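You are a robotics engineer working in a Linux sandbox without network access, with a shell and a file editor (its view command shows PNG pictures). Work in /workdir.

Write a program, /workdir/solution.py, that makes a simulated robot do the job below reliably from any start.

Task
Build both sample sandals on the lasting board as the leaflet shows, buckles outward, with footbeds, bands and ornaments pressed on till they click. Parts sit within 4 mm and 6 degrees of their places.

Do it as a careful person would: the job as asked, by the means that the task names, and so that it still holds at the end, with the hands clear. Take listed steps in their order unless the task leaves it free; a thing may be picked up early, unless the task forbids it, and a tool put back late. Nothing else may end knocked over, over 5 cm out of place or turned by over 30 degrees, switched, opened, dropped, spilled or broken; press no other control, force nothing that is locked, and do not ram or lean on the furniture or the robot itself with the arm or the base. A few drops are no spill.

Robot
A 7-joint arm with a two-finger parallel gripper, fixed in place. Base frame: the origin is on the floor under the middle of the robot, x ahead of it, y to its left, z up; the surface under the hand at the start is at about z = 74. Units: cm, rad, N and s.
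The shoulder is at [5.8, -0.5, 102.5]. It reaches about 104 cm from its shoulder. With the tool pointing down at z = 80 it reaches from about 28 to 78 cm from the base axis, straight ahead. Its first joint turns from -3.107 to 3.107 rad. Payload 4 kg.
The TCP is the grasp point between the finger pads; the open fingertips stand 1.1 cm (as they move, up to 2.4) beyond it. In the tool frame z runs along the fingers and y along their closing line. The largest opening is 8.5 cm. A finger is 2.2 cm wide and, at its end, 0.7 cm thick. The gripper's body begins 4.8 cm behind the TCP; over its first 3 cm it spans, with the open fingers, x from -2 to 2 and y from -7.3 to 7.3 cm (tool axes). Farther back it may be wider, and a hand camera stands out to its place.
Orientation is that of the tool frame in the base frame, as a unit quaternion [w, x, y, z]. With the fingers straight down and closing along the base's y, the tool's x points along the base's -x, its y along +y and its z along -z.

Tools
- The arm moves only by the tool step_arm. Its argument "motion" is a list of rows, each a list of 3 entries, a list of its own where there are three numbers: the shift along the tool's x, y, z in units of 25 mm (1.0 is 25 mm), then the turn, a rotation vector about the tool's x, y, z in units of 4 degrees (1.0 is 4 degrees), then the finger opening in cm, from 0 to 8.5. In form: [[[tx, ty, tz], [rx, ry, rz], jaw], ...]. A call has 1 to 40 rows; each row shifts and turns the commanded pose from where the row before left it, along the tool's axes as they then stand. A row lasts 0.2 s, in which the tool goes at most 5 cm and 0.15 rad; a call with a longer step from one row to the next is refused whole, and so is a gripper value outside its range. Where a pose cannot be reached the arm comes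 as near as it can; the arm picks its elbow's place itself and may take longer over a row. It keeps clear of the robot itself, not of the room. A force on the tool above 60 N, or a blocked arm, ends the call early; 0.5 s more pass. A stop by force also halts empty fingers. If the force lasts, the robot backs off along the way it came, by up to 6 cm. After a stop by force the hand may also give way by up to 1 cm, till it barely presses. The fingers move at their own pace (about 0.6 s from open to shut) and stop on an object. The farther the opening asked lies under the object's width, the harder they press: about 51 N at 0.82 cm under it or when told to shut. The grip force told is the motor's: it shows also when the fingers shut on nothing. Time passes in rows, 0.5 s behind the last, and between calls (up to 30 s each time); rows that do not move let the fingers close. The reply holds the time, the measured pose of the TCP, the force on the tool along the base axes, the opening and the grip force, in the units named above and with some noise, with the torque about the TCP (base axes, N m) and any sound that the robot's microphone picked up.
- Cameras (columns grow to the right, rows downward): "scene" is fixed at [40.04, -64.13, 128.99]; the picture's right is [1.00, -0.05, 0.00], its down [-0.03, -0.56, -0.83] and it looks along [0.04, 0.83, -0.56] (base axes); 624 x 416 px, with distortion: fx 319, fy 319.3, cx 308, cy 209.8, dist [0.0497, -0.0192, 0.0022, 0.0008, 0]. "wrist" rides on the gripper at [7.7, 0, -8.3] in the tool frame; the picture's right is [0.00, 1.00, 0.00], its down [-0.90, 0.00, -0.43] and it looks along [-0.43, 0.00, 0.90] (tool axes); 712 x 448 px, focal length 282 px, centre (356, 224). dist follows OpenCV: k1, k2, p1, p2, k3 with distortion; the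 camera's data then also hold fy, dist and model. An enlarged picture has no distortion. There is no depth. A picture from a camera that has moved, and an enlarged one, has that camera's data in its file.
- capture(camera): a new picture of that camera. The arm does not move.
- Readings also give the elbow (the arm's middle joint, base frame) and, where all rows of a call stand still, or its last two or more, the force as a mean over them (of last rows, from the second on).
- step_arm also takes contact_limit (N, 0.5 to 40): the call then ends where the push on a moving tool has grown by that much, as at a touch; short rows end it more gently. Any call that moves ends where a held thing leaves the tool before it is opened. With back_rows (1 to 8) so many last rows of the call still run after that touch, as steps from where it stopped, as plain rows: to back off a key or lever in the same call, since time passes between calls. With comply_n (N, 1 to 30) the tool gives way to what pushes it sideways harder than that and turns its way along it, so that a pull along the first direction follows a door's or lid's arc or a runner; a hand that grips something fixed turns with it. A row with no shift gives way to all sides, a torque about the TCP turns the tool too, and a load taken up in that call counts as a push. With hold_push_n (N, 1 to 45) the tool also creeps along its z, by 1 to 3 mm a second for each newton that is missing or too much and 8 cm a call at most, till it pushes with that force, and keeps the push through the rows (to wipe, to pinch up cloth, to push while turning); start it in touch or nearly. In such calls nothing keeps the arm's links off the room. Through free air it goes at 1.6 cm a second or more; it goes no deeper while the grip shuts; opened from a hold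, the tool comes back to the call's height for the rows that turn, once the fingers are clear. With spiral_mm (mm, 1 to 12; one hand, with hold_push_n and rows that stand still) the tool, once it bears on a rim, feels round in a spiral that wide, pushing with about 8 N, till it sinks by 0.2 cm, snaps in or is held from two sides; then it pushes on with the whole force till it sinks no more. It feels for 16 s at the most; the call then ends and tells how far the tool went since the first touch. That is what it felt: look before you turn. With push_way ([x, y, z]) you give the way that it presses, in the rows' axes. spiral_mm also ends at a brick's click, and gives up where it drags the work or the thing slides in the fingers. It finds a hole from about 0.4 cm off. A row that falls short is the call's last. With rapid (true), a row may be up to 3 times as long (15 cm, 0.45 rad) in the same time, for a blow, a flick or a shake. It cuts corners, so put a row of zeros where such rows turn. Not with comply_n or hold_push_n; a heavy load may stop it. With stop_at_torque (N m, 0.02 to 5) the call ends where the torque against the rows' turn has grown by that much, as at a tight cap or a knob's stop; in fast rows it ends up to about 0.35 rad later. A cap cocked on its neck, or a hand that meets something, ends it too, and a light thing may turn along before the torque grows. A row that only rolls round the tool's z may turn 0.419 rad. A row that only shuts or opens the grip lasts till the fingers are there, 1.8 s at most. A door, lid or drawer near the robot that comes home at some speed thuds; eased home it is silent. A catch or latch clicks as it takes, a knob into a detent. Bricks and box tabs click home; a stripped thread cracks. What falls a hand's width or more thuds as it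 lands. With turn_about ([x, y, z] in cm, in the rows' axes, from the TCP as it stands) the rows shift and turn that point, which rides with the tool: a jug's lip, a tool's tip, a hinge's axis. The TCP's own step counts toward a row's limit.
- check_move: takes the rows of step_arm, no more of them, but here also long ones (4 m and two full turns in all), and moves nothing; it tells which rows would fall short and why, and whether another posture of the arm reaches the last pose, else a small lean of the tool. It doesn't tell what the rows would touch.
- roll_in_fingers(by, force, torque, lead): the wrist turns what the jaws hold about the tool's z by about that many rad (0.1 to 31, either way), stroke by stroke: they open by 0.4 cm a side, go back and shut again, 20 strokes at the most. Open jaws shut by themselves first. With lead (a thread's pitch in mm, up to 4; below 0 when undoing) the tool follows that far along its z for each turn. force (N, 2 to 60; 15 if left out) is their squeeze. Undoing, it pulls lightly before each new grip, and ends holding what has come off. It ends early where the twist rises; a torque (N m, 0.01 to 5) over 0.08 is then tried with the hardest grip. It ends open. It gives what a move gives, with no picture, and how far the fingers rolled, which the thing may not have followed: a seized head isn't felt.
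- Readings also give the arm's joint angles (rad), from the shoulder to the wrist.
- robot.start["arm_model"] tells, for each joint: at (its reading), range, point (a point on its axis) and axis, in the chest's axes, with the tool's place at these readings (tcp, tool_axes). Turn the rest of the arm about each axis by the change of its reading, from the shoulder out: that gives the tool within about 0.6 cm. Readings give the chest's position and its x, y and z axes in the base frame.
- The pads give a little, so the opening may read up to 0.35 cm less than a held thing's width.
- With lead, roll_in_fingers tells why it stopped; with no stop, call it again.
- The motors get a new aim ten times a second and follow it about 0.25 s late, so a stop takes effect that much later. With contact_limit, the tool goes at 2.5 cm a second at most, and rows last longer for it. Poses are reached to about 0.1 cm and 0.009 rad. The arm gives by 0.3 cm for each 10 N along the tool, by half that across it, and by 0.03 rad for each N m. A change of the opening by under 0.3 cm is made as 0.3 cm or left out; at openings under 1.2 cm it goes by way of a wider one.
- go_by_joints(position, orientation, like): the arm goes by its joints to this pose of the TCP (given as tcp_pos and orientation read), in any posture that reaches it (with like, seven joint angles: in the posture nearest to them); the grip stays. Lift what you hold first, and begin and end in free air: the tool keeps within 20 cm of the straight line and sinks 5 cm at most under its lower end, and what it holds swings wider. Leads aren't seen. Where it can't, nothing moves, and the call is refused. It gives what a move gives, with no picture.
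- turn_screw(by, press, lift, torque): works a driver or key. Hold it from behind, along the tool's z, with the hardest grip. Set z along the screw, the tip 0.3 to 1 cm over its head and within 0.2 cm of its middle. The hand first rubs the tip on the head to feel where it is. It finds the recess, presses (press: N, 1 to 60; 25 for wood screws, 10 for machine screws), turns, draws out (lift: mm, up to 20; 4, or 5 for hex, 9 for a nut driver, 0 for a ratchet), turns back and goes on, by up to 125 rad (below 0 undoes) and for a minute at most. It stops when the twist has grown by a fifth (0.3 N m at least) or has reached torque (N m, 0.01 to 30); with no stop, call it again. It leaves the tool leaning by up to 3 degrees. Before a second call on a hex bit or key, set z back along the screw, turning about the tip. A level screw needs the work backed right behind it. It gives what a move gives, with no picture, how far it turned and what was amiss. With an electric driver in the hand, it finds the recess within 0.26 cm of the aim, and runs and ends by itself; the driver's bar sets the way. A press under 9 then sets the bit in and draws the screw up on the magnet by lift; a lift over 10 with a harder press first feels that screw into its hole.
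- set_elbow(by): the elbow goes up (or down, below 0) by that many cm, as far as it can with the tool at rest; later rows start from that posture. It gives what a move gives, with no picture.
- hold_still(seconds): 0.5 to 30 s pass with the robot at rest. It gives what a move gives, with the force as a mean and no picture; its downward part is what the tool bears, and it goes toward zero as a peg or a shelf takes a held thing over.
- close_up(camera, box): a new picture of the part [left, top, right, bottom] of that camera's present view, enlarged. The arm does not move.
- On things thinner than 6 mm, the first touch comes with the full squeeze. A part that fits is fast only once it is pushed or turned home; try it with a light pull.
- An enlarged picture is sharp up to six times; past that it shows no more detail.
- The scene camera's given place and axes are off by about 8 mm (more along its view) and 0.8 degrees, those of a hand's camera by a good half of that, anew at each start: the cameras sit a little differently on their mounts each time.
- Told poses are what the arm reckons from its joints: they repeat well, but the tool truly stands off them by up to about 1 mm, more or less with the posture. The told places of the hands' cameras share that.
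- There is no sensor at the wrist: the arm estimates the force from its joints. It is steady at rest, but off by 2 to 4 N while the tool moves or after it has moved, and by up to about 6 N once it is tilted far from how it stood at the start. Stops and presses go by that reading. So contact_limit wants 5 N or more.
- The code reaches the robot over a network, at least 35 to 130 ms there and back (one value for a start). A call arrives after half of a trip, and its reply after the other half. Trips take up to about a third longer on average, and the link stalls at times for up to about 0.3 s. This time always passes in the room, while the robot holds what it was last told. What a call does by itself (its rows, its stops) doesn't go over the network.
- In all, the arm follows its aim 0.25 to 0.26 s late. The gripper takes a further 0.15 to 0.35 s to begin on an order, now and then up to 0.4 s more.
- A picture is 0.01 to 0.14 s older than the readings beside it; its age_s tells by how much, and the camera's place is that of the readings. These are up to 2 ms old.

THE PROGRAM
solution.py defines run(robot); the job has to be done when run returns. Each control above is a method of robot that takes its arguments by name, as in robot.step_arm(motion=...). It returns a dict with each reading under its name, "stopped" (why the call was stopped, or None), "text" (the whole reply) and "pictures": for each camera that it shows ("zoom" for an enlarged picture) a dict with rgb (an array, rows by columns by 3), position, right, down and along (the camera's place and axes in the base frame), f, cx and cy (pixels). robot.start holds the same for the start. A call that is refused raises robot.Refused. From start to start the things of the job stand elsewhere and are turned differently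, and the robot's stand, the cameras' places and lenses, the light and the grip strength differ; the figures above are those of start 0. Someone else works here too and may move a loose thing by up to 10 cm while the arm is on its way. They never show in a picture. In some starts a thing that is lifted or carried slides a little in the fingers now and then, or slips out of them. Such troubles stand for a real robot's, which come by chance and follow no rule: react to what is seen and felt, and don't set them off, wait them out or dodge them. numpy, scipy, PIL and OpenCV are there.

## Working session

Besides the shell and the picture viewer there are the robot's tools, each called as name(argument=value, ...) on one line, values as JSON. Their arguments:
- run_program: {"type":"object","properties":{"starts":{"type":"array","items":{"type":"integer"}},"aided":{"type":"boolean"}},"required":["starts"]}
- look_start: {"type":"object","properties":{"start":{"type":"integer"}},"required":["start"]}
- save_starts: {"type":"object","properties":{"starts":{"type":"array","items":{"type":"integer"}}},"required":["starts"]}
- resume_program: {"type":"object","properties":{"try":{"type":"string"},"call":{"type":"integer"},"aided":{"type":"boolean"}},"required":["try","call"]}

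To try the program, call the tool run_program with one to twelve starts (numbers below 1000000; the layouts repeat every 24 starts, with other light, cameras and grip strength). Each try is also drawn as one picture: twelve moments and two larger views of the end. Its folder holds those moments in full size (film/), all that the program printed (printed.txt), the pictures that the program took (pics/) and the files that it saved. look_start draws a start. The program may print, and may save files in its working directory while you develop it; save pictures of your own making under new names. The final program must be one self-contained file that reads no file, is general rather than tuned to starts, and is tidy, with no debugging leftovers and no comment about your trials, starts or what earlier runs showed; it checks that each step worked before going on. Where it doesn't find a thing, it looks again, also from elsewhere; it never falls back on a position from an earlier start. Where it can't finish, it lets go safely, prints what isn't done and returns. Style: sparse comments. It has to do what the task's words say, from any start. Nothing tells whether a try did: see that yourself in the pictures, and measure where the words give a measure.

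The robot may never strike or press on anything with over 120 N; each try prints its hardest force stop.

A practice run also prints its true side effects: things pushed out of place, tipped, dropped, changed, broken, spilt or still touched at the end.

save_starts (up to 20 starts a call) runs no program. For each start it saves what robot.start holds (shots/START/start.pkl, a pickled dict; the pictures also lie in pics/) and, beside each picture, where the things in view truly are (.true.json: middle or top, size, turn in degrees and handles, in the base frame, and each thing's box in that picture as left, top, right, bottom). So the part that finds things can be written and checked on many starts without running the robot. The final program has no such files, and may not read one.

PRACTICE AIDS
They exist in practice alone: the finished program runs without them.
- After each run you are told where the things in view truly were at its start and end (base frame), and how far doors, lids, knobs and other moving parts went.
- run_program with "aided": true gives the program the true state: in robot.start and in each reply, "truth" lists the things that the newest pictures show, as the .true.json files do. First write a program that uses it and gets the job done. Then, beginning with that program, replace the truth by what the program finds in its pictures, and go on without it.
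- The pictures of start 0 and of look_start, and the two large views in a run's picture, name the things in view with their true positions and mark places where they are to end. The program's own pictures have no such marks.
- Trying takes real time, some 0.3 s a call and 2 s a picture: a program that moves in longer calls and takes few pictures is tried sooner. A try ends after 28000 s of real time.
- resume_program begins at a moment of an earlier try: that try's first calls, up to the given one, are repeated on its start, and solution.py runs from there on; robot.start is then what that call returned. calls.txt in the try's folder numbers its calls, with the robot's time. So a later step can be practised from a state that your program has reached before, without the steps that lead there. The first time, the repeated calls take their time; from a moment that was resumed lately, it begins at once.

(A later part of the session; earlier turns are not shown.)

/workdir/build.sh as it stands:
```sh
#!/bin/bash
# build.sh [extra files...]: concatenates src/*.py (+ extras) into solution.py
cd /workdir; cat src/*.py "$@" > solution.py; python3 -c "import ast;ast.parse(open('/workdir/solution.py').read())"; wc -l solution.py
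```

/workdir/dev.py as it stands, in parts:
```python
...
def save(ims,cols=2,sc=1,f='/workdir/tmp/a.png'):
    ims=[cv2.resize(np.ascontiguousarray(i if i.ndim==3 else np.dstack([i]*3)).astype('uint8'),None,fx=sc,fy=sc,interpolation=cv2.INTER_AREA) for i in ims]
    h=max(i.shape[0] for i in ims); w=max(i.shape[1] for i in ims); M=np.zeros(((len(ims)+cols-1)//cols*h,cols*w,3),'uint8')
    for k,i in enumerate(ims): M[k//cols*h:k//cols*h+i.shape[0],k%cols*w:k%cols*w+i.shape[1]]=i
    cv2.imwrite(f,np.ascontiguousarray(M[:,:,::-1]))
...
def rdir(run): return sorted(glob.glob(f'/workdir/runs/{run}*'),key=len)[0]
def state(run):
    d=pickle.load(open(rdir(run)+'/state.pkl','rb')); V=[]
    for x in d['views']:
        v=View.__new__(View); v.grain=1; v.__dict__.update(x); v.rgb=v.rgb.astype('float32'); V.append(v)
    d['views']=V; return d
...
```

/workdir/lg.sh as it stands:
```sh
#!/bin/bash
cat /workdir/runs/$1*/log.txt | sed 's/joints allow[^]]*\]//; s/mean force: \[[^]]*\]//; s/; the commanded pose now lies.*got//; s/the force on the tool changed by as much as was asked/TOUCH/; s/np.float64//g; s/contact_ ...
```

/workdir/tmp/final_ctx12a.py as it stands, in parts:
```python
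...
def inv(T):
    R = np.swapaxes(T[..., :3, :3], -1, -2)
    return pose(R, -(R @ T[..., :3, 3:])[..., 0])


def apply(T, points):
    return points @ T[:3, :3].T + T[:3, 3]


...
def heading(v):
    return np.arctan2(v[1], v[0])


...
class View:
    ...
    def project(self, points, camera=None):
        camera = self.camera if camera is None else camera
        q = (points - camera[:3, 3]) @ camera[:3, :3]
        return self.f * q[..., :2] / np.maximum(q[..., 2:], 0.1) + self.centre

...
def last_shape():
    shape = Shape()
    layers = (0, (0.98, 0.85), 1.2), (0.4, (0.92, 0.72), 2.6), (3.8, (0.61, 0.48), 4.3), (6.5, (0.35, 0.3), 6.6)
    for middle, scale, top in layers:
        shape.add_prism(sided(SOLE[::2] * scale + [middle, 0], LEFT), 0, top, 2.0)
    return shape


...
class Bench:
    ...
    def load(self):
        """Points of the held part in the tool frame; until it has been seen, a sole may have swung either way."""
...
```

run_program(starts=[1007,1001,1005,1000])

```text
start 1007: the program ran to its end; ended at 1877 s after 925 calls; force stops 0; side effects: none; picture: runs/060_start1007/film.png
truly, at the start (base frame, cm): left outsole middle [63.0, 0.5, 75.1], turned 92.0 degrees; left midsole middle [69.1, 45.9, 74.5], turned 98.0 degrees; right outsole middle [64.2, 34.5, 75.1], turned 88.0 degrees; right midsole middle [64.6, -9.2, 74.5], turned 91.0 degrees; left footbed middle [57.0, -27.9, 74.5], turned -10.0 degrees; toe band middle [45.7, -8.4, 75.0], turned 136.0 degrees; flower ornament middle [46.0, -0.3, 74.5], turned 44.0 degrees; buckle band middle [27.1, 47.0, 75.0], turned -5.0 degrees; instep band middle [47.1, -17.9, 75.1], turned -9.0 degrees; concho ornament middle [45.3, 5.9, 74.5], turned 113.0 degrees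; right footbed middle [62.1, 64.3, 74.5], turned 14.0 degrees; toe band middle [38.9, 45.1, 75.0], turned -180.0 degrees; flower ornament middle [45.5, 17.0, 74.5], turned 113.0 degrees; buckle band middle [29.2, -8.2, 75.0], turned -136.0 degrees; instep band middle [46.8, 42.8, 75.1], turned 175.0 degrees; concho ornament middle [45.5, 29.7, 74.5], turned 81.0 degrees
truly, at the end (base frame, cm): left outsole middle [62.1, 12.7, 76.7], turned 90.0 degrees; left midsole middle [62.1, 12.8, 76.9], turned 90.0 degrees; right outsole middle [62.1, 23.2, 76.7], turned 90.0 degrees; right midsole middle [62.0, 23.2, 76.9], turned 90.0 degrees; left footbed middle [62.1, 12.7, 78.0], turned 90.0 degrees; toe band middle [45.7, -8.4, 75.0], turned 136.0 degrees; flower ornament middle [46.0, -0.3, 74.5], turned 44.0 degrees; buckle band middle [59.3, 12.6, 80.1], turned 90.0 degrees; instep band middle [63.3, 12.6, 80.8], turned 90.0 degrees; concho ornament middle [45.3, 5.9, 74.5], turned 113.0 degrees; right footbed middle [62.1, 23.2, 78.0], turned 90.0 degrees; toe band middle [38.9, 45.1, 75.0], turned -180.0 degrees; flower ornament middle [45.5, 17.0, 74.5], turned 113.0 degrees; buckle band middle [35.3, -3.6, 75.0], turned -137.0 degrees; instep band middle [63.3, 23.4, 80.8], turned 90.0 degrees; concho ornament middle [45.5, 29.7, 74.5], turned 81.0 degrees
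right outsole: it cannot be put on as it is held
right footbed: the arm stopped in row 5: the held thing left the tool; the commanded pose is now the measured one
right footbed: it is not where it was
right buckle band: it was not found
right buckle band: it was not found
right buckle band: it can neither be gripped nor pushed
right buckle band: it can neither be gripped nor pushed
right buckle band: it can neither be gripped nor pushed
right buckle band: it can neither be gripped nor pushed
right buckle band: it can neither be gripped nor pushed
right buckle band: it was not found
right buckle band: it was not found
right buckle band: it was not found
right buckle band: it can neither be gripped nor pushed
right buckle band: it can neither be gripped nor pushed
right buckle band: it can neither be gripped nor pushed
right buckle band: it can neither be gripped nor pushed
Traceback (most recent call last):
  File "solution.py", line 2346, in run
    builder.add(part)
    ~~~~~~~~~~~^^^^^^
  File "solution.py", line 1927, in add
    raise Trouble(f'the {part.name} would not go on')
<run_path>.Trouble: the right buckle band would not go on
Stopped: the right buckle band would not go on.
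Not done: right buckle band, left toe band, right toe band, left concho, right concho, left flower, right flower.

start 1001: the program ran to its end; ended at 1573 s after 779 calls; force stops 0; side effects: none; picture: runs/060_start1001/film.png
truly, at the start (base frame, cm): left outsole middle [71.3, 5.5, 75.1], turned 91.0 degrees; left midsole middle [70.2, 50.5, 74.5], turned 92.0 degrees; right outsole middle [72.5, 40.3, 75.1], turned -90.0 degrees; right midsole middle [67.9, -5.0, 74.5], turned 85.0 degrees; left footbed middle [66.1, -23.2, 74.5], turned 18.0 degrees; toe band middle [51.7, -1.5, 75.0], turned -148.0 degrees; flower ornament middle [50.1, 31.5, 74.5], turned 119.0 degrees; buckle band middle [35.0, 51.0, 75.0], turned 61.0 degrees; instep band middle [53.8, -22.6, 75.1], turned 60.0 degrees; concho ornament middle [57.0, 5.3, 74.5], turned -144.0 degrees; right footbed middle [64.3, 65.5, 74.5], turned 101.0 degrees; toe band middle [55.7, 42.4, 75.0], turned -175.0 degrees; flower ornament middle [50.9, 24.4, 74.5], turned 106.0 degrees; buckle band middle [42.1, -3.8, 75.0], turned -23.0 degrees; instep band middle [36.4, 66.9, 75.1], turned 23.0 degrees; concho ornament middle [51.8, 52.3, 74.5], turned 140.0 degrees
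truly, at the end (base frame, cm): left outsole middle [67.2, 17.8, 76.7], turned 90.0 degrees; left midsole middle [67.2, 17.8, 76.9], turned 90.0 degrees; right outsole middle [67.1, 28.2, 76.7], turned 90.0 degrees; right midsole middle [67.1, 28.1, 76.9], turned 90.0 degrees; left footbed middle [67.2, 17.8, 78.0], turned 90.0 degrees; toe band middle [60.5, 18.0, 79.8], turned 90.0 degrees; flower ornament middle [60.5, 18.0, 81.8], turned 90.0 degrees; buckle band middle [64.4, 17.6, 80.1], turned 90.0 degrees; instep band middle [68.3, 17.6, 80.8], turned 90.0 degrees; concho ornament middle [68.3, 17.6, 83.8], turned -108.0 degrees; right footbed middle [67.1, 28.2, 78.0], turned 90.0 degrees; toe band middle [60.5, 27.9, 79.8], turned 90.0 degrees; flower ornament middle [60.5, 27.9, 81.8], turned 90.0 degrees; buckle band middle [64.4, 28.3, 80.1], turned 90.0 degrees; instep band middle [68.3, 28.3, 80.8], turned 90.0 degrees; concho ornament middle [68.3, 28.3, 83.8], turned 140.0 degrees
right outsole: something lies where it was to be put down
right outsole: something lies where it was to be put down
right outsole: something lies where it was to be put down
right outsole: something lies where it was to be put down
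right outsole: something lies where it was to be put down
right outsole: something lies where it was to be put down
Both sandals are built.

start 1005: the program ran to its end; ended at 1036 s after 550 calls; force stops 0; side effects: none; picture: runs/060_start1005/film.png
truly, at the start (base frame, cm): left outsole middle [73.8, -0.4, 75.1], turned 93.0 degrees; left midsole middle [71.8, 50.1, 74.5], turned 90.0 degrees; right outsole middle [73.0, 35.5, 75.1], turned 88.0 degrees; right midsole middle [72.1, -10.4, 74.5], turned 90.0 degrees; left footbed middle [80.5, -27.3, 74.5], turned -107.0 degrees; toe band middle [57.9, 1.8, 75.0], turned -70.0 degrees; flower ornament middle [55.3, 22.6, 74.5], turned 79.0 degrees; buckle band middle [48.4, 57.9, 75.0], turned 124.0 degrees; instep band middle [58.6, -25.4, 75.1], turned 119.0 degrees; concho ornament middle [55.4, 8.9, 74.5], turned 77.0 degrees; right footbed middle [73.2, 61.8, 74.5], turned -96.0 degrees; toe band middle [57.2, 37.4, 75.0], turned 69.0 degrees; flower ornament middle [55.7, 15.7, 74.5], turned 118.0 degrees; buckle band middle [52.9, -8.1, 75.0], turned -156.0 degrees; instep band middle [47.9, 48.8, 75.1], turned -50.0 degrees; concho ornament middle [55.5, 30.1, 74.5], turned 86.0 degrees
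truly, at the end (base frame, cm): left outsole middle [72.1, 12.8, 76.7], turned 89.0 degrees; left midsole middle [72.2, 12.8, 76.9], turned 89.0 degrees; right outsole middle [72.2, 23.3, 76.7], turned 90.0 degrees; right midsole middle [72.2, 23.3, 76.9], turned 90.0 degrees; left footbed middle [72.1, 12.8, 78.0], turned 90.0 degrees; toe band middle [65.5, 13.1, 79.8], turned 90.0 degrees; flower ornament middle [65.5, 13.1, 81.8], turned 45.0 degrees; buckle band middle [69.4, 12.7, 80.1], turned 90.0 degrees; instep band middle [73.3, 12.6, 80.8], turned 90.0 degrees; concho ornament middle [73.3, 12.6, 83.8], turned 2.0 degrees; right footbed middle [72.2, 23.3, 78.0], turned 90.0 degrees; toe band middle [65.5, 23.0, 79.8], turned 90.0 degrees; flower ornament middle [65.5, 23.0, 81.8], turned 90.0 degrees; buckle band middle [69.4, 23.4, 80.1], turned 90.0 degrees; instep band middle [73.3, 23.4, 80.8], turned 90.0 degrees; concho ornament middle [73.3, 23.4, 83.8], turned 146.0 degrees
left buckle band: the arm stopped in row 5: the held thing left the tool; the commanded pose is now the measured one
Both sandals are built.

start 1000: the program ran to its end; ended at 1014 s after 553 calls; force stops 0; side effects: none; picture: runs/060_start1000/film.png
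truly, at the start (base frame, cm): left outsole middle [65.0, 10.6, 75.1], turned 97.0 degrees; left midsole middle [65.1, 61.4, 74.5], turned 92.0 degrees; right outsole middle [69.5, 45.9, 75.1], turned -87.0 degrees; right midsole middle [63.8, -0.7, 74.5], turned 85.0 degrees; left footbed middle [65.9, -19.1, 74.5], turned 180.0 degrees; toe band middle [37.4, 3.2, 75.0], turned 165.0 degrees; flower ornament middle [48.5, 51.8, 74.5], turned -35.0 degrees; buckle band middle [41.3, 61.5, 75.0], turned 39.0 degrees; instep band middle [54.2, -14.5, 75.1], turned 99.0 degrees; concho ornament middle [50.0, 8.5, 74.5], turned -176.0 degrees; right footbed middle [52.4, 73.9, 74.5], turned 81.0 degrees; toe band middle [50.6, 42.8, 75.0], turned 158.0 degrees; flower ornament middle [47.1, 2.3, 74.5], turned 38.0 degrees; buckle band middle [46.2, -7.5, 75.0], turned -104.0 degrees; instep band middle [28.3, 65.6, 75.1], turned -167.0 degrees; concho ornament middle [55.2, 47.4, 74.5], turned -21.0 degrees
truly, at the end (base frame, cm): left outsole middle [62.2, 22.8, 76.7], turned 90.0 degrees; left midsole middle [62.2, 22.8, 76.9], turned 90.0 degrees; right outsole middle [62.1, 33.4, 76.7], turned 90.0 degrees; right midsole middle [62.1, 33.4, 76.9], turned 90.0 degrees; left footbed middle [62.2, 22.8, 78.0], turned 90.0 degrees; toe band middle [55.5, 23.1, 79.8], turned 89.0 degrees; flower ornament middle [55.5, 23.1, 81.8], turned -46.0 degrees; buckle band middle [59.4, 22.7, 80.1], turned 89.0 degrees; instep band middle [63.3, 22.7, 80.8], turned -90.0 degrees; concho ornament middle [63.3, 22.7, 83.8], turned -127.0 degrees; right footbed middle [62.1, 33.4, 78.0], turned 90.0 degrees; toe band middle [55.5, 33.1, 79.8], turned 90.0 degrees; flower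 ornament middle [55.5, 33.1, 81.8], turned 0.0 degrees; buckle band middle [59.4, 33.5, 80.1], turned 90.0 degrees; instep band middle [63.3, 33.5, 80.8], turned 90.0 degrees; concho ornament middle [63.3, 33.5, 83.8], turned -20.0 degrees
Both sandals are built.
```

```bash
cd /workdir; ./lg.sh 060_start1007 | grep -n "advance right buckle" | head -20; ./lg.sh 060_start1007 | awk '/advance right buckle/{f=1} f' | head -150 | cut -c1-200
```

```text
557:[368] advance right buckle band (30.77,-9.79,75.00 y-135.8 t90.0) direct inf here inf final 0.0
583:[385] advance right buckle band (34.08,-8.35,75.00 y-126.7 t90.0) direct inf here inf final 0.0
607:[402] advance right buckle band (33.88,-8.16,75.00 y-127.7 t90.0) direct inf here inf final 0.0
646:[430] advance right buckle band (36.54,-6.66,75.11 y-129.7 t90.2) direct inf here inf final 0.0
853:[572] advance right buckle band (36.80,-5.22,75.06 y-136.6 t90.0) direct inf here inf final 0.0
890:[598] advance right buckle band (36.81,-5.22,75.05 y-136.7 t89.8) direct inf here inf final 0.0
930:[628] advance right buckle band (36.82,-5.23,75.10 y-137.3 t90.4) direct inf here inf final 0.0
959:[647] advance right buckle band (36.83,-5.21,75.05 y-136.6 t89.9) direct inf here inf final 0.0
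991:[669] advance right buckle band (36.82,-5.26,75.10 y-136.6 t89.8) direct inf here inf final 0.0
1274:[861] advance right buckle band (36.80,-5.23,75.05 y-136.9 t89.8) direct inf here inf final 0.0
1302:[880] advance right buckle band (36.81,-5.22,75.05 y-137.0 t90.0) direct inf here inf final 0.0
1336:[905] advance right buckle band (36.85,-5.23,75.09 y-137.0 t89.9) direct inf here inf final 0.0
1365:[924] advance right buckle band (36.80,-5.19,75.00 y-136.8 t89.7) direct inf here inf final 0.0
[368] advance right buckle band (30.77,-9.79,75.00 y-135.8 t90.0) direct inf here inf final 0.0
[368] shove (24.39,-9.46,78.09 y-165.0 t162.0) [4.3 1.2 0. ]
[369]  s 3  [57.96, 12.61, 87.95] F [-0.6, 0.1, 2.1] gap 0.85 0.1   
[369]     swing [0.48, 0.51, 0.14, 2.22, -0.59, -0.35, 0.25] -> [-0.73, 0.34, -0.0, 2.34, -0.25, 0.74, -0.37] [24.4, -9.5, 84.6]
[371] view 85
[371] sight (30.77,-9.79,75.00 y-135.8 t90.0) (30.78,-9.76,75.00 y-135.8 t90.0) 0.96
[371] buckle 0.93 0.35
[372]  s 1  [24.38, -9.47, 83.63] F [0.3, 0.1, 3.4] gap 0.85 0.1  
[373]  s 14 {'cl': 6} [24.43, -9.4, 78.15] F [-0.9, -0.9, 1.4] gap 0.85 0.2  
[374]  s 12 {'cl': 6} [28.75, -8.3, 78.16] F [-1.4, -2.0, 1.3] gap 0.85 0.1  
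[375]  s 1  [28.39, -8.41, 78.17] F [-1.1, 0.1, 2.0] gap 0.85 0.2  
[376]  s 4  [28.39, -8.44, 84.68] F [-0.9, -1.3, 0.4] gap 0.85 0.1  
[376] CHECKPOINT right buckle band
[377]  s 3  [28.39, -8.44, 84.66] F [-0.8, -1.1, 0.4] gap 8.51 0.1   
[377]     swing [-0.6, 0.37, 0.03, 2.27, -0.3, 0.77, -0.44] -> [-0.62, 0.02, -0.0, 1.89, -0.2, 1.48, -0.64] [28.3, -8.5, 104.6]
[378]     swing [-0.57, 0.02, 0.06, 1.89, -0.2, 1.48, -0.63] -> [0.73, -0.63, 0.0, 2.32, 0.54, 1.34, -1.65] [24.1, -4.5, 106.1]
[379]     swing [0.75, -0.63, 0.01, 2.32, 0.55, 1.34, -1.66] -> [0.73, -0.51, 0.0, 2.32, 0.54, 1.34, -1.65] [24.3, -4.3, 104.9]
[381] view 86
[381]     swing [0.74, -0.51, 0.01, 2.32, 0.55, 1.34, -1.65] -> [0.47, 0.2, 0.0, 1.35, 0.16, 1.29, -0.5] [51.8, 18.1, 115.6]
[383] view 87
[383] board [-0.00 -0.04 -0.00 | 0.0 0.0 0.0] 1.0
[383]     swing [0.51, 0.2, 0.05, 1.35, 0.15, 1.29, -0.49] -> [-0.41, 0.2, -0.0, 2.06, -0.12, 1.03, -0.57] [33.2, -8.3, 93.3]
[385] view 88
[385] identify right buckle band (34.08,-8.35,75.00 y-126.7 t90.0) 0.89
[385] peaks
[385] peaks
[385] advance right buckle band (34.08,-8.35,75.00 y-126.7 t90.0) direct inf here inf final 0.0
[385] shove (34.48,-10.81,78.04 y180.0 t168.0) [-3.2  3.2  0. ]
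[386]  s 3  [33.23, -8.25, 93.33] F [-1.0, -1.3, 3.3] gap 0.76 0.1   
[386]     swing [-0.39, 0.2, 0.03, 2.06, -0.13, 1.03, -0.56] -> [-0.54, 0.4, -0.0, 2.17, -0.28, 0.7, -0.8] [34.5, -10.8, 84.5]
[388] view 89
[388] sight (34.08,-8.35,75.00 y-126.7 t90.0) (34.08,-8.39,75.00 y-126.5 t90.0) 0.98
[388] buckle 0.96 0.17
[389]  s 1  [34.53, -10.87, 83.58] F [-0.7, -0.4, 1.8] gap 0.79 0.0  
[390]  s 14 {'cl': 6} [34.53, -10.86, 78.13] F [-0.3, -1.5, 1.8] gap 0.79 0.1  
[391]  s 12 {'cl': 6} [31.4, -7.62, 78.09] F [-1.7, 0.0, 2.3] gap 0.79 0.0  
[392]  s 1  [31.55, -7.86, 78.09] F [-1.1, -0.1, 2.5] gap 0.79 0.0  
[393]  s 4  [31.61, -7.82, 84.62] F [-1.3, -0.1, 0.7] gap 0.79 0.0  
[393] CHECKPOINT right buckle band
[394]  s 3  [31.61, -7.82, 84.61] F [-1.4, -0.2, 0.7] gap 8.51 0.1   
[394]     swing [-0.52, 0.34, -0.0, 2.29, -0.3, 0.64, -0.8] -> [-0.37, -0.15, -0.0, 1.67, 0.14, 1.73, -2.23] [24.8, -11.9, 115.1]
[396] view 90
[396]     swing [-0.4, -0.15, -0.02, 1.67, 0.14, 1.72, -2.22] -> [0.14, 0.22, -0.01, 1.26, 0.33, 1.68, -1.81] [46.8, -4.2, 117.3]
[397]     swing [0.14, 0.22, -0.0, 1.25, 0.33, 1.68, -1.81] -> [0.67, 0.58, 0.0, 0.85, 0.52, 1.64, -1.4] [59.4, 22.8, 115.3]
[399] view 91
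[399] board [-0.04 0.02 -0.00 | 0.0 0.0 -0.1] 0.94
[399]     swing [0.67, 0.58, -0.0, 0.84, 0.52, 1.64, -1.4] -> [0.03, 0.43, -0.0, 1.44, 0.1, 1.35, -1.09] [51.3, -1.5, 100.9]
[400]     swing [0.03, 0.43, 0.0, 1.43, 0.1, 1.36, -1.08] -> [-0.61, 0.27, -0.0, 2.03, -0.33, 1.07, -0.77] [34.5, -9.2, 92.9]
[402] view 92
[402] identify right buckle band (33.88,-8.16,75.00 y-127.7 t90.0) 0.97
[402] advance right buckle band (33.88,-8.16,75.00 y-127.7 t90.0) direct inf here inf final 0.0
[402] shove (28.19,-9.82,78.09 y180.0 t162.0) [3.2 3.2 0. ]
[403]  s 3  [34.53, -9.23, 92.94] F [-1.1, 0.6, 3.0] gap 0.85 0.2   
[403]     swing [-0.6, 0.27, 0.02, 2.03, -0.33, 1.07, -0.76] -> [-0.72, 0.36, -0.0, 2.3, -0.36, 0.73, -0.56] [28.2, -9.8, 84.6]
[405] view 93
[405] sight (33.88,-8.16,75.00 y-127.7 t90.0) (33.85,-8.20,75.01 y-127.6 t90.0) 0.92
[405] buckle 0.78 0.31
[406]  s 1  [28.15, -9.88, 83.6] F [-0.7, -1.1, 1.4] gap 0.85 0.0  
[407]  s 14 {'cl': 6} [28.16, -9.84, 78.11] F [-2.4, -1.8, 2.7] gap 0.85 0.0  
[408]  s 12 {'cl': 6} [30.5, -7.7, 78.34] F [-1.5, 0.0, 5.6] gap 0.79 0.0 stopped in row 10: TOUCH
[409]  s 4 {'cl': 6} [30.95, -7.28, 78.37] F [0.8, -0.5, 5.4] gap 0.79 0.1 stopped in row 4: TOUCH
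[410]  s 2 {'cl': 6} [31.29, -6.96, 78.41] F [-1.4, -0.4, 5.1] gap 0.85 0.1 stopped in row 2: TOUCH
[411]  s 1  [31.02, -7.11, 78.34] F [-1.1, -1.6, 7.1] gap 0.79 0.0  
[412]  s 4  [30.94, -7.14, 84.69] F [0.7, 0.9, 2.0] gap 0.85 0.1  
[412] CHECKPOINT right buckle band
[413]  s 3  [30.94, -7.14, 84.67] F [0.6, 0.8, 1.7] gap 8.51 0.0   
[413]     swing [-0.59, 0.36, 0.0, 2.28, -0.4, 0.71, -0.64] -> [-0.38, -0.14, -0.0, 1.67, 0.17, 1.64, -1.71] [27.1, -14.0, 115.1]
[415] view 94
[415]     swing [-0.4, -0.14, -0.02, 1.66, 0.17, 1.64, -1.7] -> [0.13, 0.22, -0.01, 1.25, 0.35, 1.64, -1.55] [48.3, -4.5, 117.4]
[416]     swing [0.14, 0.22, -0.0, 1.25, 0.35, 1.64, -1.54] -> [0.67, 0.58, 0.0, 0.85, 0.52, 1.64, -1.4] [59.4, 22.8, 115.3]
[418] view 95
[418] board [-0.05 0.01 -0.00 | 0.0 0.0 0.0] 0.94
[418]     swing [0.67, 0.58, -0.0, 0.84, 0.52, 1.64, -1.4] -> [-0.1, 0.1, -0.0, 2.26, 0.25, 0.73, -1.39] [33.6, -7.7, 91.5]
[420] view 96
[420] identify None None 0
[420]     swing [-0.01, 0.09, 0.1, 2.27, 0.24, 0.73, -1.37] -> [-0.58, 0.47, -0.0, 1.67, 0.2, 0.96, -1.37] [42.8, -30.1, 92.5]
[422] view 97
[422] peaks ([33.9, -7.6], 0.07)
[422]     swing [-0.56, 0.47, 0.03, 1.67, 0.18, 0.96, -1.34] -> [-0.38, 0.19, -0.0, 2.17, -0.0, 0.79, -1.19] [34.0, -11.2, 90.6]
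[424] view 98
[424]     swing [-0.38, 0.19, 0.0, 2.17, 0.0, 0.78, -1.19] -> [-1.03, 0.02, -0.0, 1.85, -0.31, 1.44, -1.0] [27.3, -17.3, 106.0]
[426] view 99
[426]     swing [-0.85, 0.02, 0.19, 1.86, -0.31, 1.45, -0.99] -> [-0.6, 0.39, -0.0, 1.38, -0.15, 1.68, -0.44] [39.3, -17.2, 106.0]
[428] view 100
[428]     swing [-0.62, 0.4, -0.04, 1.38, -0.14, 1.69, -0.45] -> [0.16, 0.43, 0.0, 1.86, 0.22, 1.14, -2.64] [39.2, -1.0, 90.8]
[430] view 101
[430] fallen ((-0.0), (0.92), (1.32)) ((0.0), (0.91), (1.31)) ((0.0), (0.83), (0.99)) ((-0.0), (0.84), (0.98)) ((0.02), (0.52), (0.75)) ((0.06), (0.51), (0.72))
[430] study right buckle band [33.24, -6.81, 75.0] [424, 426, 428, 430] (36.54,-6.66,75.11 y-129.7 t90.2) 0.92
[430] CHECKPOINT study
[430] advance right buckle band (36.54,-6.66,75.11 y-129.7 t90.2) direct inf here inf final 0.0
[430] shove (33.44,-10.47,78.23 y-15.0 t159.0) [1.2 4.3 0. ]
[431]  s 3  [39.21, -0.96, 90.81] F [-1.1, -3.3, 2.0] gap 0.79 0.1   
[431]     swing [0.2, 0.43, 0.06, 1.86, 0.2, 1.14, -2.6] -> [-0.71, 0.11, -0.0, 2.21, -0.5, 0.74, 2.43] [36.5, -13.1, 93.7]
[432]     swing [-0.76, 0.12, -0.06, 2.21, -0.48, 0.74, 2.41] -> [-0.71, 0.41, -0.0, 2.21, -0.5, 0.74, 2.43] [33.4, -10.5, 84.7]
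[434] view 102
[434] sight (36.54,-6.66,75.11 y-129.7 t90.2) (36.49,-6.68,75.11 y-129.5 t90.2) 0.93
[434] buckle 0.86 0.2
[435]  s 1  [33.36, -10.46, 83.69] F [-0.8, -0.9, 3.4] gap 0.79 0.1  
[436]  s 14 {'cl': 6} [33.42, -10.48, 78.21] F [0.0, 0.4, 2.7] gap 0.79 0.1  
[437]  s 12 {'cl': 6} [34.04, -8.2, 78.32] F [0.1, 0.1, 3.5] gap 0.79 0.0 stopped in row 8: TOUCH
[438]  s 6 {'cl': 6} [34.19, -7.79, 78.32] F [-1.7, -1.3, 4.9] gap 0.85 0.3 stopped in row 4: TOUCH
[439]  s 5 {'cl': 6} [34.24, -7.45, 78.33] F [-0.8, -1.6, 3.1] gap 0.85 0.2 stopped in row 3: TOUCH
[440]  s 4 {'cl': 6} [34.25, -7.42, 78.24] F [-0.8, -0.1, 2.0] gap 0.79 0.0 stopped in row 3: TOUCH
[441]  s 1  [34.2, -7.75, 78.27] F [-1.7, 0.1, 2.1] gap 0.79 0.1  
[442]  s 4  [34.13, -7.72, 84.81] F [-0.3, -0.5, 2.1] gap 0.79 0.1  
[442] CHECKPOINT right buckle band
[443]  s 3  [34.14, -7.72, 84.78] F [-0.4, -0.6, 2.6] gap 8.51 0.2   
[443]     swing [-0.68, 0.4, -0.06, 2.25, -0.51, 0.7, 2.36] -> [-1.05, -0.06, -0.0, 2.05, -0.52, 1.33, 2.01] [30.0, -11.8, 104.9]
[445] view 103
[445]     swing [-0.91, -0.06, 0.14, 2.05, -0.51, 1.33, 2.0] -> [0.06, 0.26, 0.0, 1.34, -0.37, 1.16, 0.81] [59.3, 13.4, 115.3]
[447] view 104
[447] board [0.05 -0.07 0.00 | -0.0 -0.0 0.0] 1.0
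[447]     swing [0.04, 0.27, -0.03, 1.33, -0.35, 1.16, 0.8] -> [0.31, 0.13, 0.0, 2.29, -0.19, 0.38, 0.38] [40.2, 13.4, 91.5]
[449] view 105
[449]     swing [0.27, 0.13, -0.04, 2.29, -0.19, 0.38, 0.39] -> [0.1, 0.67, 0.0, 0.95, -0.02, 1.69, -0.1] [58.0, 5.9, 103.3]
[451] view 106
[451] identify None None 0
[451]     swing [0.11, 0.67, 0.01, 0.95, -0.02, 1.69, -0.09] -> [-0.72, 0.32, -0.0, 1.97, -0.41, 1.24, -0.64] [33.7, -8.8, 94.8]
[453] view 107
[453] identify None None 0
[453]     swing [-0.68, 0.32, 0.05, 1.98, -0.42, 1.24, -0.62] -> [-0.51, -0.04, -0.0, 2.29, -0.0, 0.89, -1.06] [26.0, -11.1, 93.7]
[455] view 108
[455] identify None None 0
[455]     swing [-0.48, -0.04, 0.03, 2.29, 0.0, 0.89, -1.07] -> [0.24, 0.36, 0.01, 1.69, 0.0, 1.09, -1.8] [47.5, 9.7, 96.4]
[456]     swing [0.23, 0.36, 0.0, 1.69, 0.0, 1.09, -1.8] -> [0.97, 0.75, 0.0, 1.1, -0.0, 1.29, -2.54] [39.5, 48.4, 93.7]
[458] view 109
[458] identify None None 0
[458]     swing [0.98, 0.75, 0.03, 1.09, -0.01, 1.3, -2.53] -> [1.09, 0.73, 0.0, 1.13, -0.0, 1.28, -2.66] [32.9, 51.6, 93.7]
[460] view 110
[460] peaks
[460] peaks
[460]     swing [1.1, 0.73, 0.03, 1.13, -0.02, 1.28, -2.65] -> [1.05, 1.01, 0.0, 0.52, 0.62, 1.28, -1.13] [59.4, 58.1, 102.4]
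[462] view 111
[462] peaks
[462]     swing [1.06, 1.02, 0.05, 0.5, 0.57, 1.28, -1.11] -> [1.4, 0.72, 0.0, 0.97, 0.52, 1.39, -1.48] [31.3, 58.1, 103.9]
[464] view 112
[464]     swing [1.41, 0.71, 0.03, 0.97, 0.51, 1.38, -1.48] -> [0.99, 0.67, 0.0, 1.14, -0.0, 1.33, 0.32] [37.0, 47.4, 97.2]
[466] view 113
[466] identify None None 0
[466]     swing [0.97, 0.67, -0.04, 1.13, 0.03, 1.34, 0.3] -> [0.88, 0.65, 0.0, 1.28, 0.03, 1.39, 0.16] [38.3, 37.6, 94.7]
[468] view 114
[468] identify None None 0
[468] peaks
[468]     swing [0.87, 0.65, -0.01, 1.27, 0.04, 1.4, 0.16] -> [0.36, 0.6, -0.01, 1.26, 0.21, 1.16, -0.32] [61.9, 15.1, 97.8]
[469]     swing [0.36, 0.61, 0.0, 1.26, 0.2, 1.17, -0.31] -> [-0.15, 0.56, -0.0, 1.26, 0.38, 0.93, -0.8] [69.1, -18.9, 103.9]
[471] view 115
[471] peaks
[471]     swing [-0.16, 0.56, -0.02, 1.26, 0.39, 0.93, -0.8] -> [-0.58, 0.14, -0.0, 1.78, 0.34, 1.05, -1.13] [35.6, -29.9, 104.4]
[473] view 116
[473] peaks
```

```bash
cd /workdir; for r in runs/0[4-5]*; do n=${r##*start}; n=${n%%_*}; if [ $((n%24)) = 23 ] && [ -f $r/log.txt ]; then echo $r; grep -A6 "advance right buckle" $r/log.txt | grep "advance\|pick\|put down\|TROUBLE" | cut -c1-160; fi; done; cat runs/060_start1007/printed.txt | head -5
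```

```text
runs/045_start71
[312] advance right buckle band (30.68,-9.79,75.00 y-136.1 t90.0) direct inf here 2.93 final 0.0
[312] pick [-2.64  2.16  3.43] width 0.9 lean -36.0
[328] advance right buckle band (58.00,-22.14,75.00 y180.0 t90.0) direct 2.16 here 0.0 final 0.0
[328] pick [-1.26  0.    3.11] width 5.77 lean 52.0
runs/053_start335
runs/055_start335
[1003] advance right buckle band (30.76,-9.76,75.00 y44.0 t90.0) direct inf here 2.93 final 0.0
[1003] pick [ 2.64 -2.16  3.43] width 0.9 lean -36.0
[1205] advance right buckle band (30.78,-9.72,74.95 y-135.4 t89.8) direct inf here 2.9 final 0.0
[1205] pick [-2.64  2.16  3.43] width 0.9 lean -37.0
[1230] advance right buckle band (58.00,-22.14,75.00 y180.0 t90.0) direct 2.16 here 0.0 final 0.0
[1230] pick [-1.32  0.    3.08] width 5.77 lean 48.0
runs/057_start527
[399] advance right buckle band (30.73,-9.82,75.00 y-135.9 t90.0) direct inf here 2.92 final 0.0
[399] pick [-2.64  2.16  3.43] width 0.9 lean -36.0
[415] advance right buckle band (57.44,-20.07,75.00 y165.0 t90.0) direct 2.16 here 0.0 final 0.0
[415] pick [-1.32  0.    3.08] width 5.77 lean 48.0
right outsole: it cannot be put on as it is held
right footbed: the arm stopped in row 5: the held thing left the tool; the commanded pose is now the measured one
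right footbed: it is not where it was
right buckle band: it was not found
right buckle band: it was not found
```

```bash
cd /workdir; cat > solution.py <<'E'
def run(robot):
    print(robot.start['text'])
E
cat runs/060_start1007/log.txt | sed -n 1,3p; python3 - <<'E'
exec(open('dev.py').read())
for run in ('060_start1007','057_start527','045_start71','055_start335'):
    c=pickle.load(open(rdir(run)+'/cks.pkl','rb')); d=pickle.loads(c[min(c)])
    print(run,'leaflet',d['leaflet'][:2,3],np.degrees(heading(d['leaflet'][:,0])).round(1),'lasts',[(l[:2,3].round(1).tolist(),round(np.degrees(heading(l[:,0])))) for l in d['lasts']]); print('   edge',d['edge'].round(0).tolist())
E
```

```text
[1]     step_arm 1  [41.16, -24.98, 110.99] F [-0.1, -0.1, 2.3] gap 8.51 0.1  joints allow a turn about the tool's z of: [0.698, -5.76]
[1]     swing [-0.29, 0.29, 0.47, 1.33, -0.13, 1.55, -2.4] -> [-0.51, 0.21, -0.0, 1.09, 0.09, 1.51, -0.26] [47.6, -26.8, 122.9]
[3] view 0
060_start1007 leaflet [41.098 18.145] 0.1 lasts [([29.1, -25.2], 86), ([38.8, -25.1], 86)]
   edge [[88.0, 45.0], [86.0, 66.0], [85.0, 74.0], [26.0, 74.0], [25.0, 72.0], [23.0, 53.0], [23.0, -13.0], [25.0, -29.0], [26.0, -38.0], [85.0, -38.0], [86.0, -37.0], [88.0, -18.0]]
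057_start527 leaflet [41.091 18.063] -0.2 lasts [([28.2, -26.5], 79), ([38.7, -25.3], 86)]
   edge [[89.0, -1.0], [88.0, 55.0], [86.0, 75.0], [23.0, 75.0], [23.0, 59.0], [23.0, -5.0], [23.0, -26.0], [23.0, -40.0], [85.0, -40.0], [86.0, -37.0], [89.0, -1.0]]
045_start71 leaflet [41.022 18.148] -0.1 lasts [([28.6, -25.0], -89), ([38.8, -25.0], -88)]
   edge [[90.0, 45.0], [89.0, 61.0], [87.0, 75.0], [24.0, 75.0], [23.0, 63.0], [23.0, 43.0], [23.0, -32.0], [23.0, -40.0], [86.0, -40.0], [87.0, -24.0], [89.0, -2.0], [90.0, 36.0]]
055_start335 leaflet [41.566 17.973] -0.1 lasts [([28.8, -24.9], -89), ([38.5, -25.1], -94)]
   edge [[89.0, 38.0], [86.0, 75.0], [39.0, 75.0], [23.0, 72.0], [23.0, 51.0], [23.0, 45.0], [23.0, -10.0], [24.0, -40.0], [24.0, -40.0], [24.0, -40.0], [87.0, -40.0], [89.0, -20.0]]
```

resume_program(try="059_start1007", call=407)

```text
start 1007: the program ran to its end; ended at 755 s after 0 calls; force stops 0; side effects: none; picture: runs/061_start1007/film.png
truly, at the start (base frame, cm): left outsole middle [63.0, 0.5, 75.1], turned 92.0 degrees; left midsole middle [69.1, 45.9, 74.5], turned 98.0 degrees; right outsole middle [64.2, 34.5, 75.1], turned 88.0 degrees; right midsole middle [64.6, -9.2, 74.5], turned 91.0 degrees; left footbed middle [57.0, -27.9, 74.5], turned -10.0 degrees; toe band middle [45.7, -8.4, 75.0], turned 136.0 degrees; flower ornament middle [46.0, -0.3, 74.5], turned 44.0 degrees; buckle band middle [27.1, 47.0, 75.0], turned -5.0 degrees; instep band middle [47.1, -17.9, 75.1], turned -9.0 degrees; concho ornament middle [45.3, 5.9, 74.5], turned 113.0 degrees; right footbed middle [62.1, 64.3, 74.5], turned 14.0 degrees; toe band middle [38.9, 45.1, 75.0], turned -180.0 degrees; flower ornament middle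 [45.5, 17.0, 74.5], turned 113.0 degrees; buckle band middle [29.2, -8.2, 75.0], turned -136.0 degrees; instep band middle [46.8, 42.8, 75.1], turned 175.0 degrees; concho ornament middle [45.5, 29.7, 74.5], turned 81.0 degrees
truly, at the end (base frame, cm): left outsole middle [62.1, 12.8, 76.7], turned 90.0 degrees; left midsole middle [62.1, 12.8, 76.9], turned 90.0 degrees; right outsole middle [62.0, 23.3, 76.7], turned 90.0 degrees; right midsole middle [62.0, 23.3, 76.9], turned 89.0 degrees; left footbed middle [62.1, 12.8, 78.0], turned 90.0 degrees; toe band middle [45.7, -8.4, 75.0], turned 136.0 degrees; flower ornament middle [46.0, -0.3, 74.5], turned 44.0 degrees; buckle band middle [59.4, 12.7, 80.2], turned 90.0 degrees; instep band middle [63.3, 12.6, 80.8], turned 90.0 degrees; concho ornament middle [45.3, 5.9, 74.5], turned 113.0 degrees; right footbed middle [62.0, 23.3, 78.0], turned 89.0 degrees; toe band middle [38.9, 45.1, 75.0], turned -180.0 degrees; flower ornament middle [45.5, 17.0, 74.5], turned 113.0 degrees; buckle band middle [29.5, -9.0, 75.0], turned -102.0 degrees; instep band middle [63.2, 23.4, 80.8], turned 89.0 degrees; concho ornament middle [45.5, 29.7, 74.5], turned 81.0 degrees
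time: 755.0
tcp_pos: [34.46, -8.91, 84.11]
orientation: [-0.1, 0.9, -0.308, -0.292]
contact_force: [-1.6, -2.1, 0.5]
moment: [0.43, -0.17, -0.45]
finger_gap: 0.0
finger_force: 29.7
joint angles: [-0.431, 0.726, 0.016, 1.754, -0.141, 1.283, -0.131]
elbow: [31.07, -12.2, 134.01]
joints allow a turn about the tool's z of: [4.014, -4.538]
chest position: [-0.0, 0.01, 102.48]
chest axes: [[1.0, 0.0, 0.0], [0.0, 1.0, 0.0], [0.0, 0.0, 1.0]]
stopped in row 5: the held thing left the tool; the commanded pose is now the measured one
```

```bash
cd /workdir; ./build.sh tmp/dbg.py; cat > tmp/l1.py <<'E'
exec(open('dev.py').read())
d=state('060_start1007'); V={v.call:v for v in d['views']}
sh=last_shape()
ims=[]
for c in (7,9,422,426,428,473):
    if c in V:
        v=V[c]; im=np.ascontiguousarray(np.clip(v.rgb,0,255).astype('uint8'))
        for T in d['lasts']:
            for low,high in sh.hulls:
                cv2.polylines(im,[np.round(v.project(apply(T,high))).astype(np.int32)],True,(255,0,255),1)
        ims.append(im)
save(ims,2)
print([ (v.call) for v in d['views'][:8]])
E
python3 tmp/l1.py
```

```text
2404 solution.py
[3, 5, 7, 9, 11, 13, 15, 17]
```

View /workdir/tmp/a.png

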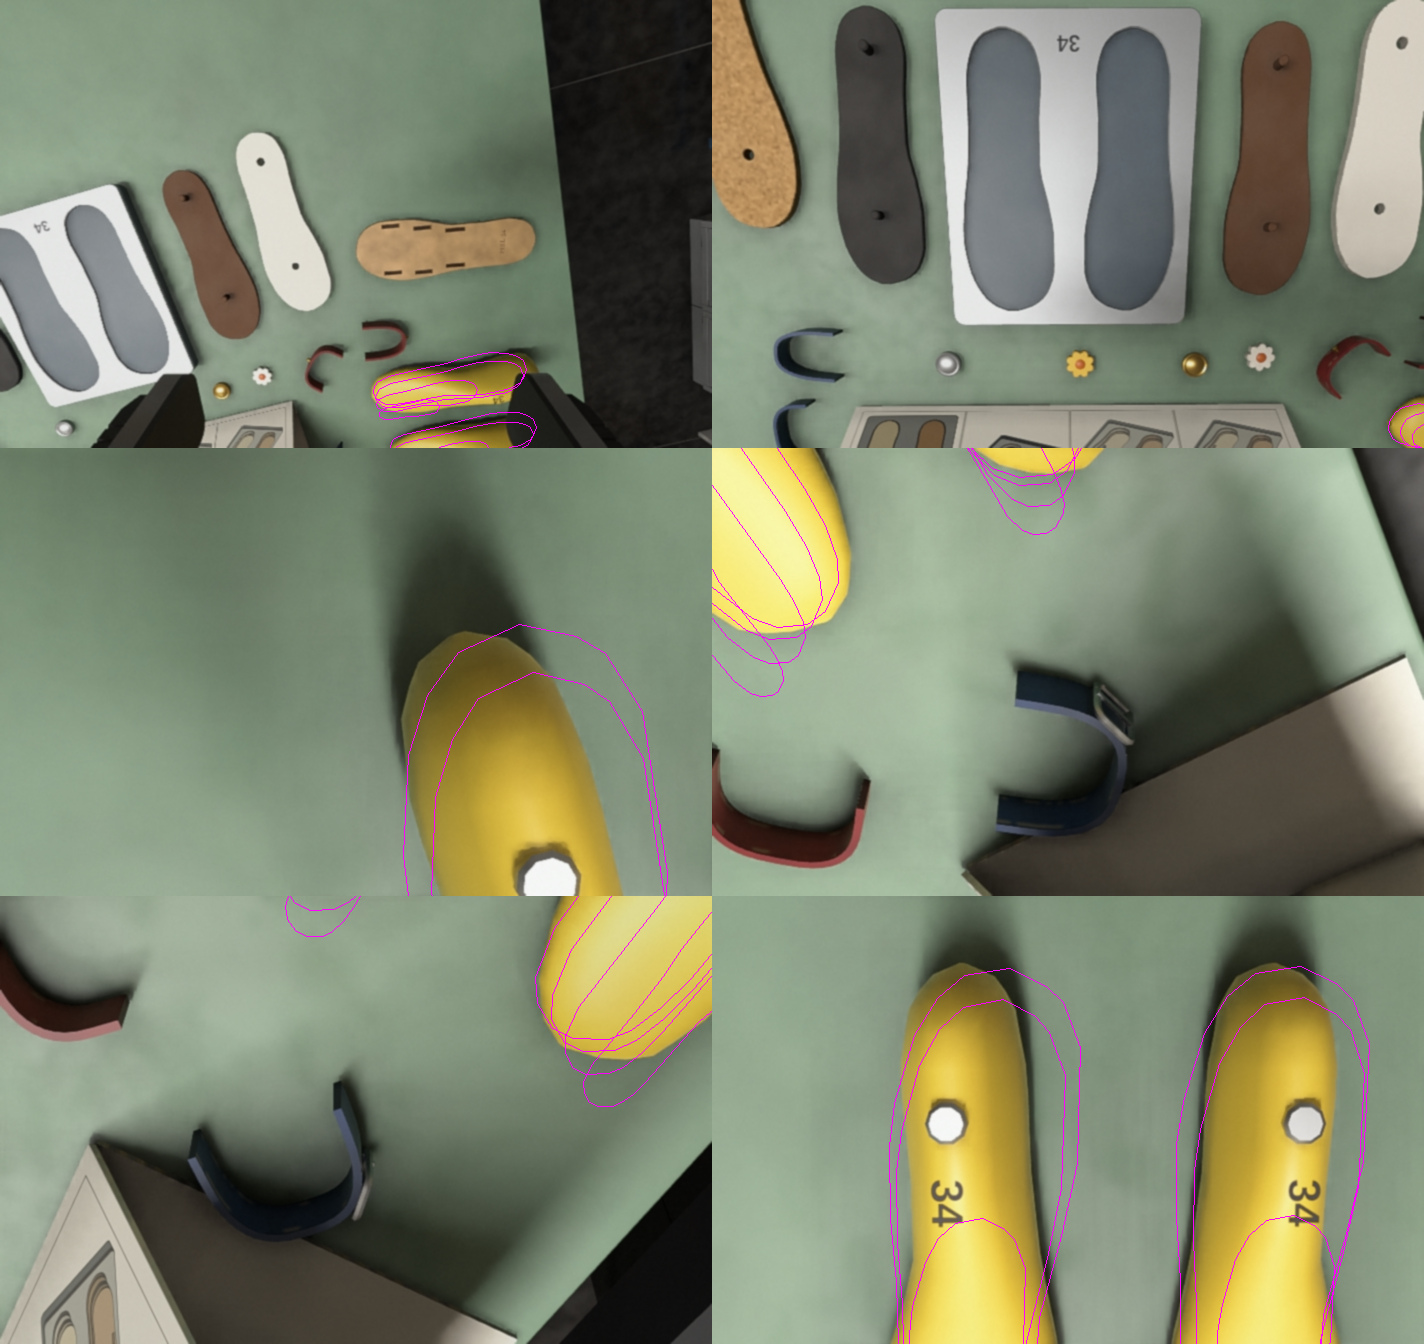

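```bash
cd /workdir; cat > tmp/l2.py <<'E'
exec(open('dev.py').read())
bad=0;n=0
for r in sorted(glob.glob('runs/04[5-9]*')+glob.glob('runs/05*')+glob.glob('runs/06*')):
    if not os.path.exists(r+'/cks.pkl'): continue
    c=pickle.load(open(r+'/cks.pkl','rb')); d=pickle.loads(c[min(c)])
    rel=[inv(d['board'])@l for l in d['lasts']]
    s=[(*T[:2,3].round(0).tolist(),round(np.degrees(heading(T[:,0])))) for T in rel]
    wrong=len(s)!=2 or any(abs(x[2]+90)>10 for x in s); n+=1; bad+=wrong
    st=int(r.split('start')[1].split('_')[0])
    if wrong: print(r[5:],st%24,s)
print(bad,n)
E
python3 tmp/l2.py
```

```text
046_start58 10 []
053_start306 18 []
053_start335 23 []
053_start358 22 []
057_start518 14 [(-23.0, -43.0, -88), (-34.0, -45.0, 79)]
057_start527 23 [(-34.0, -44.0, 79), (-23.0, -43.0, 86)]
060_start1000 16 [(-33.0, -44.0, 79), (-24.0, -43.0, -94)]
060_start1007 23 [(-33.0, -43.0, 86), (-23.0, -43.0, 86)]
8 64
```

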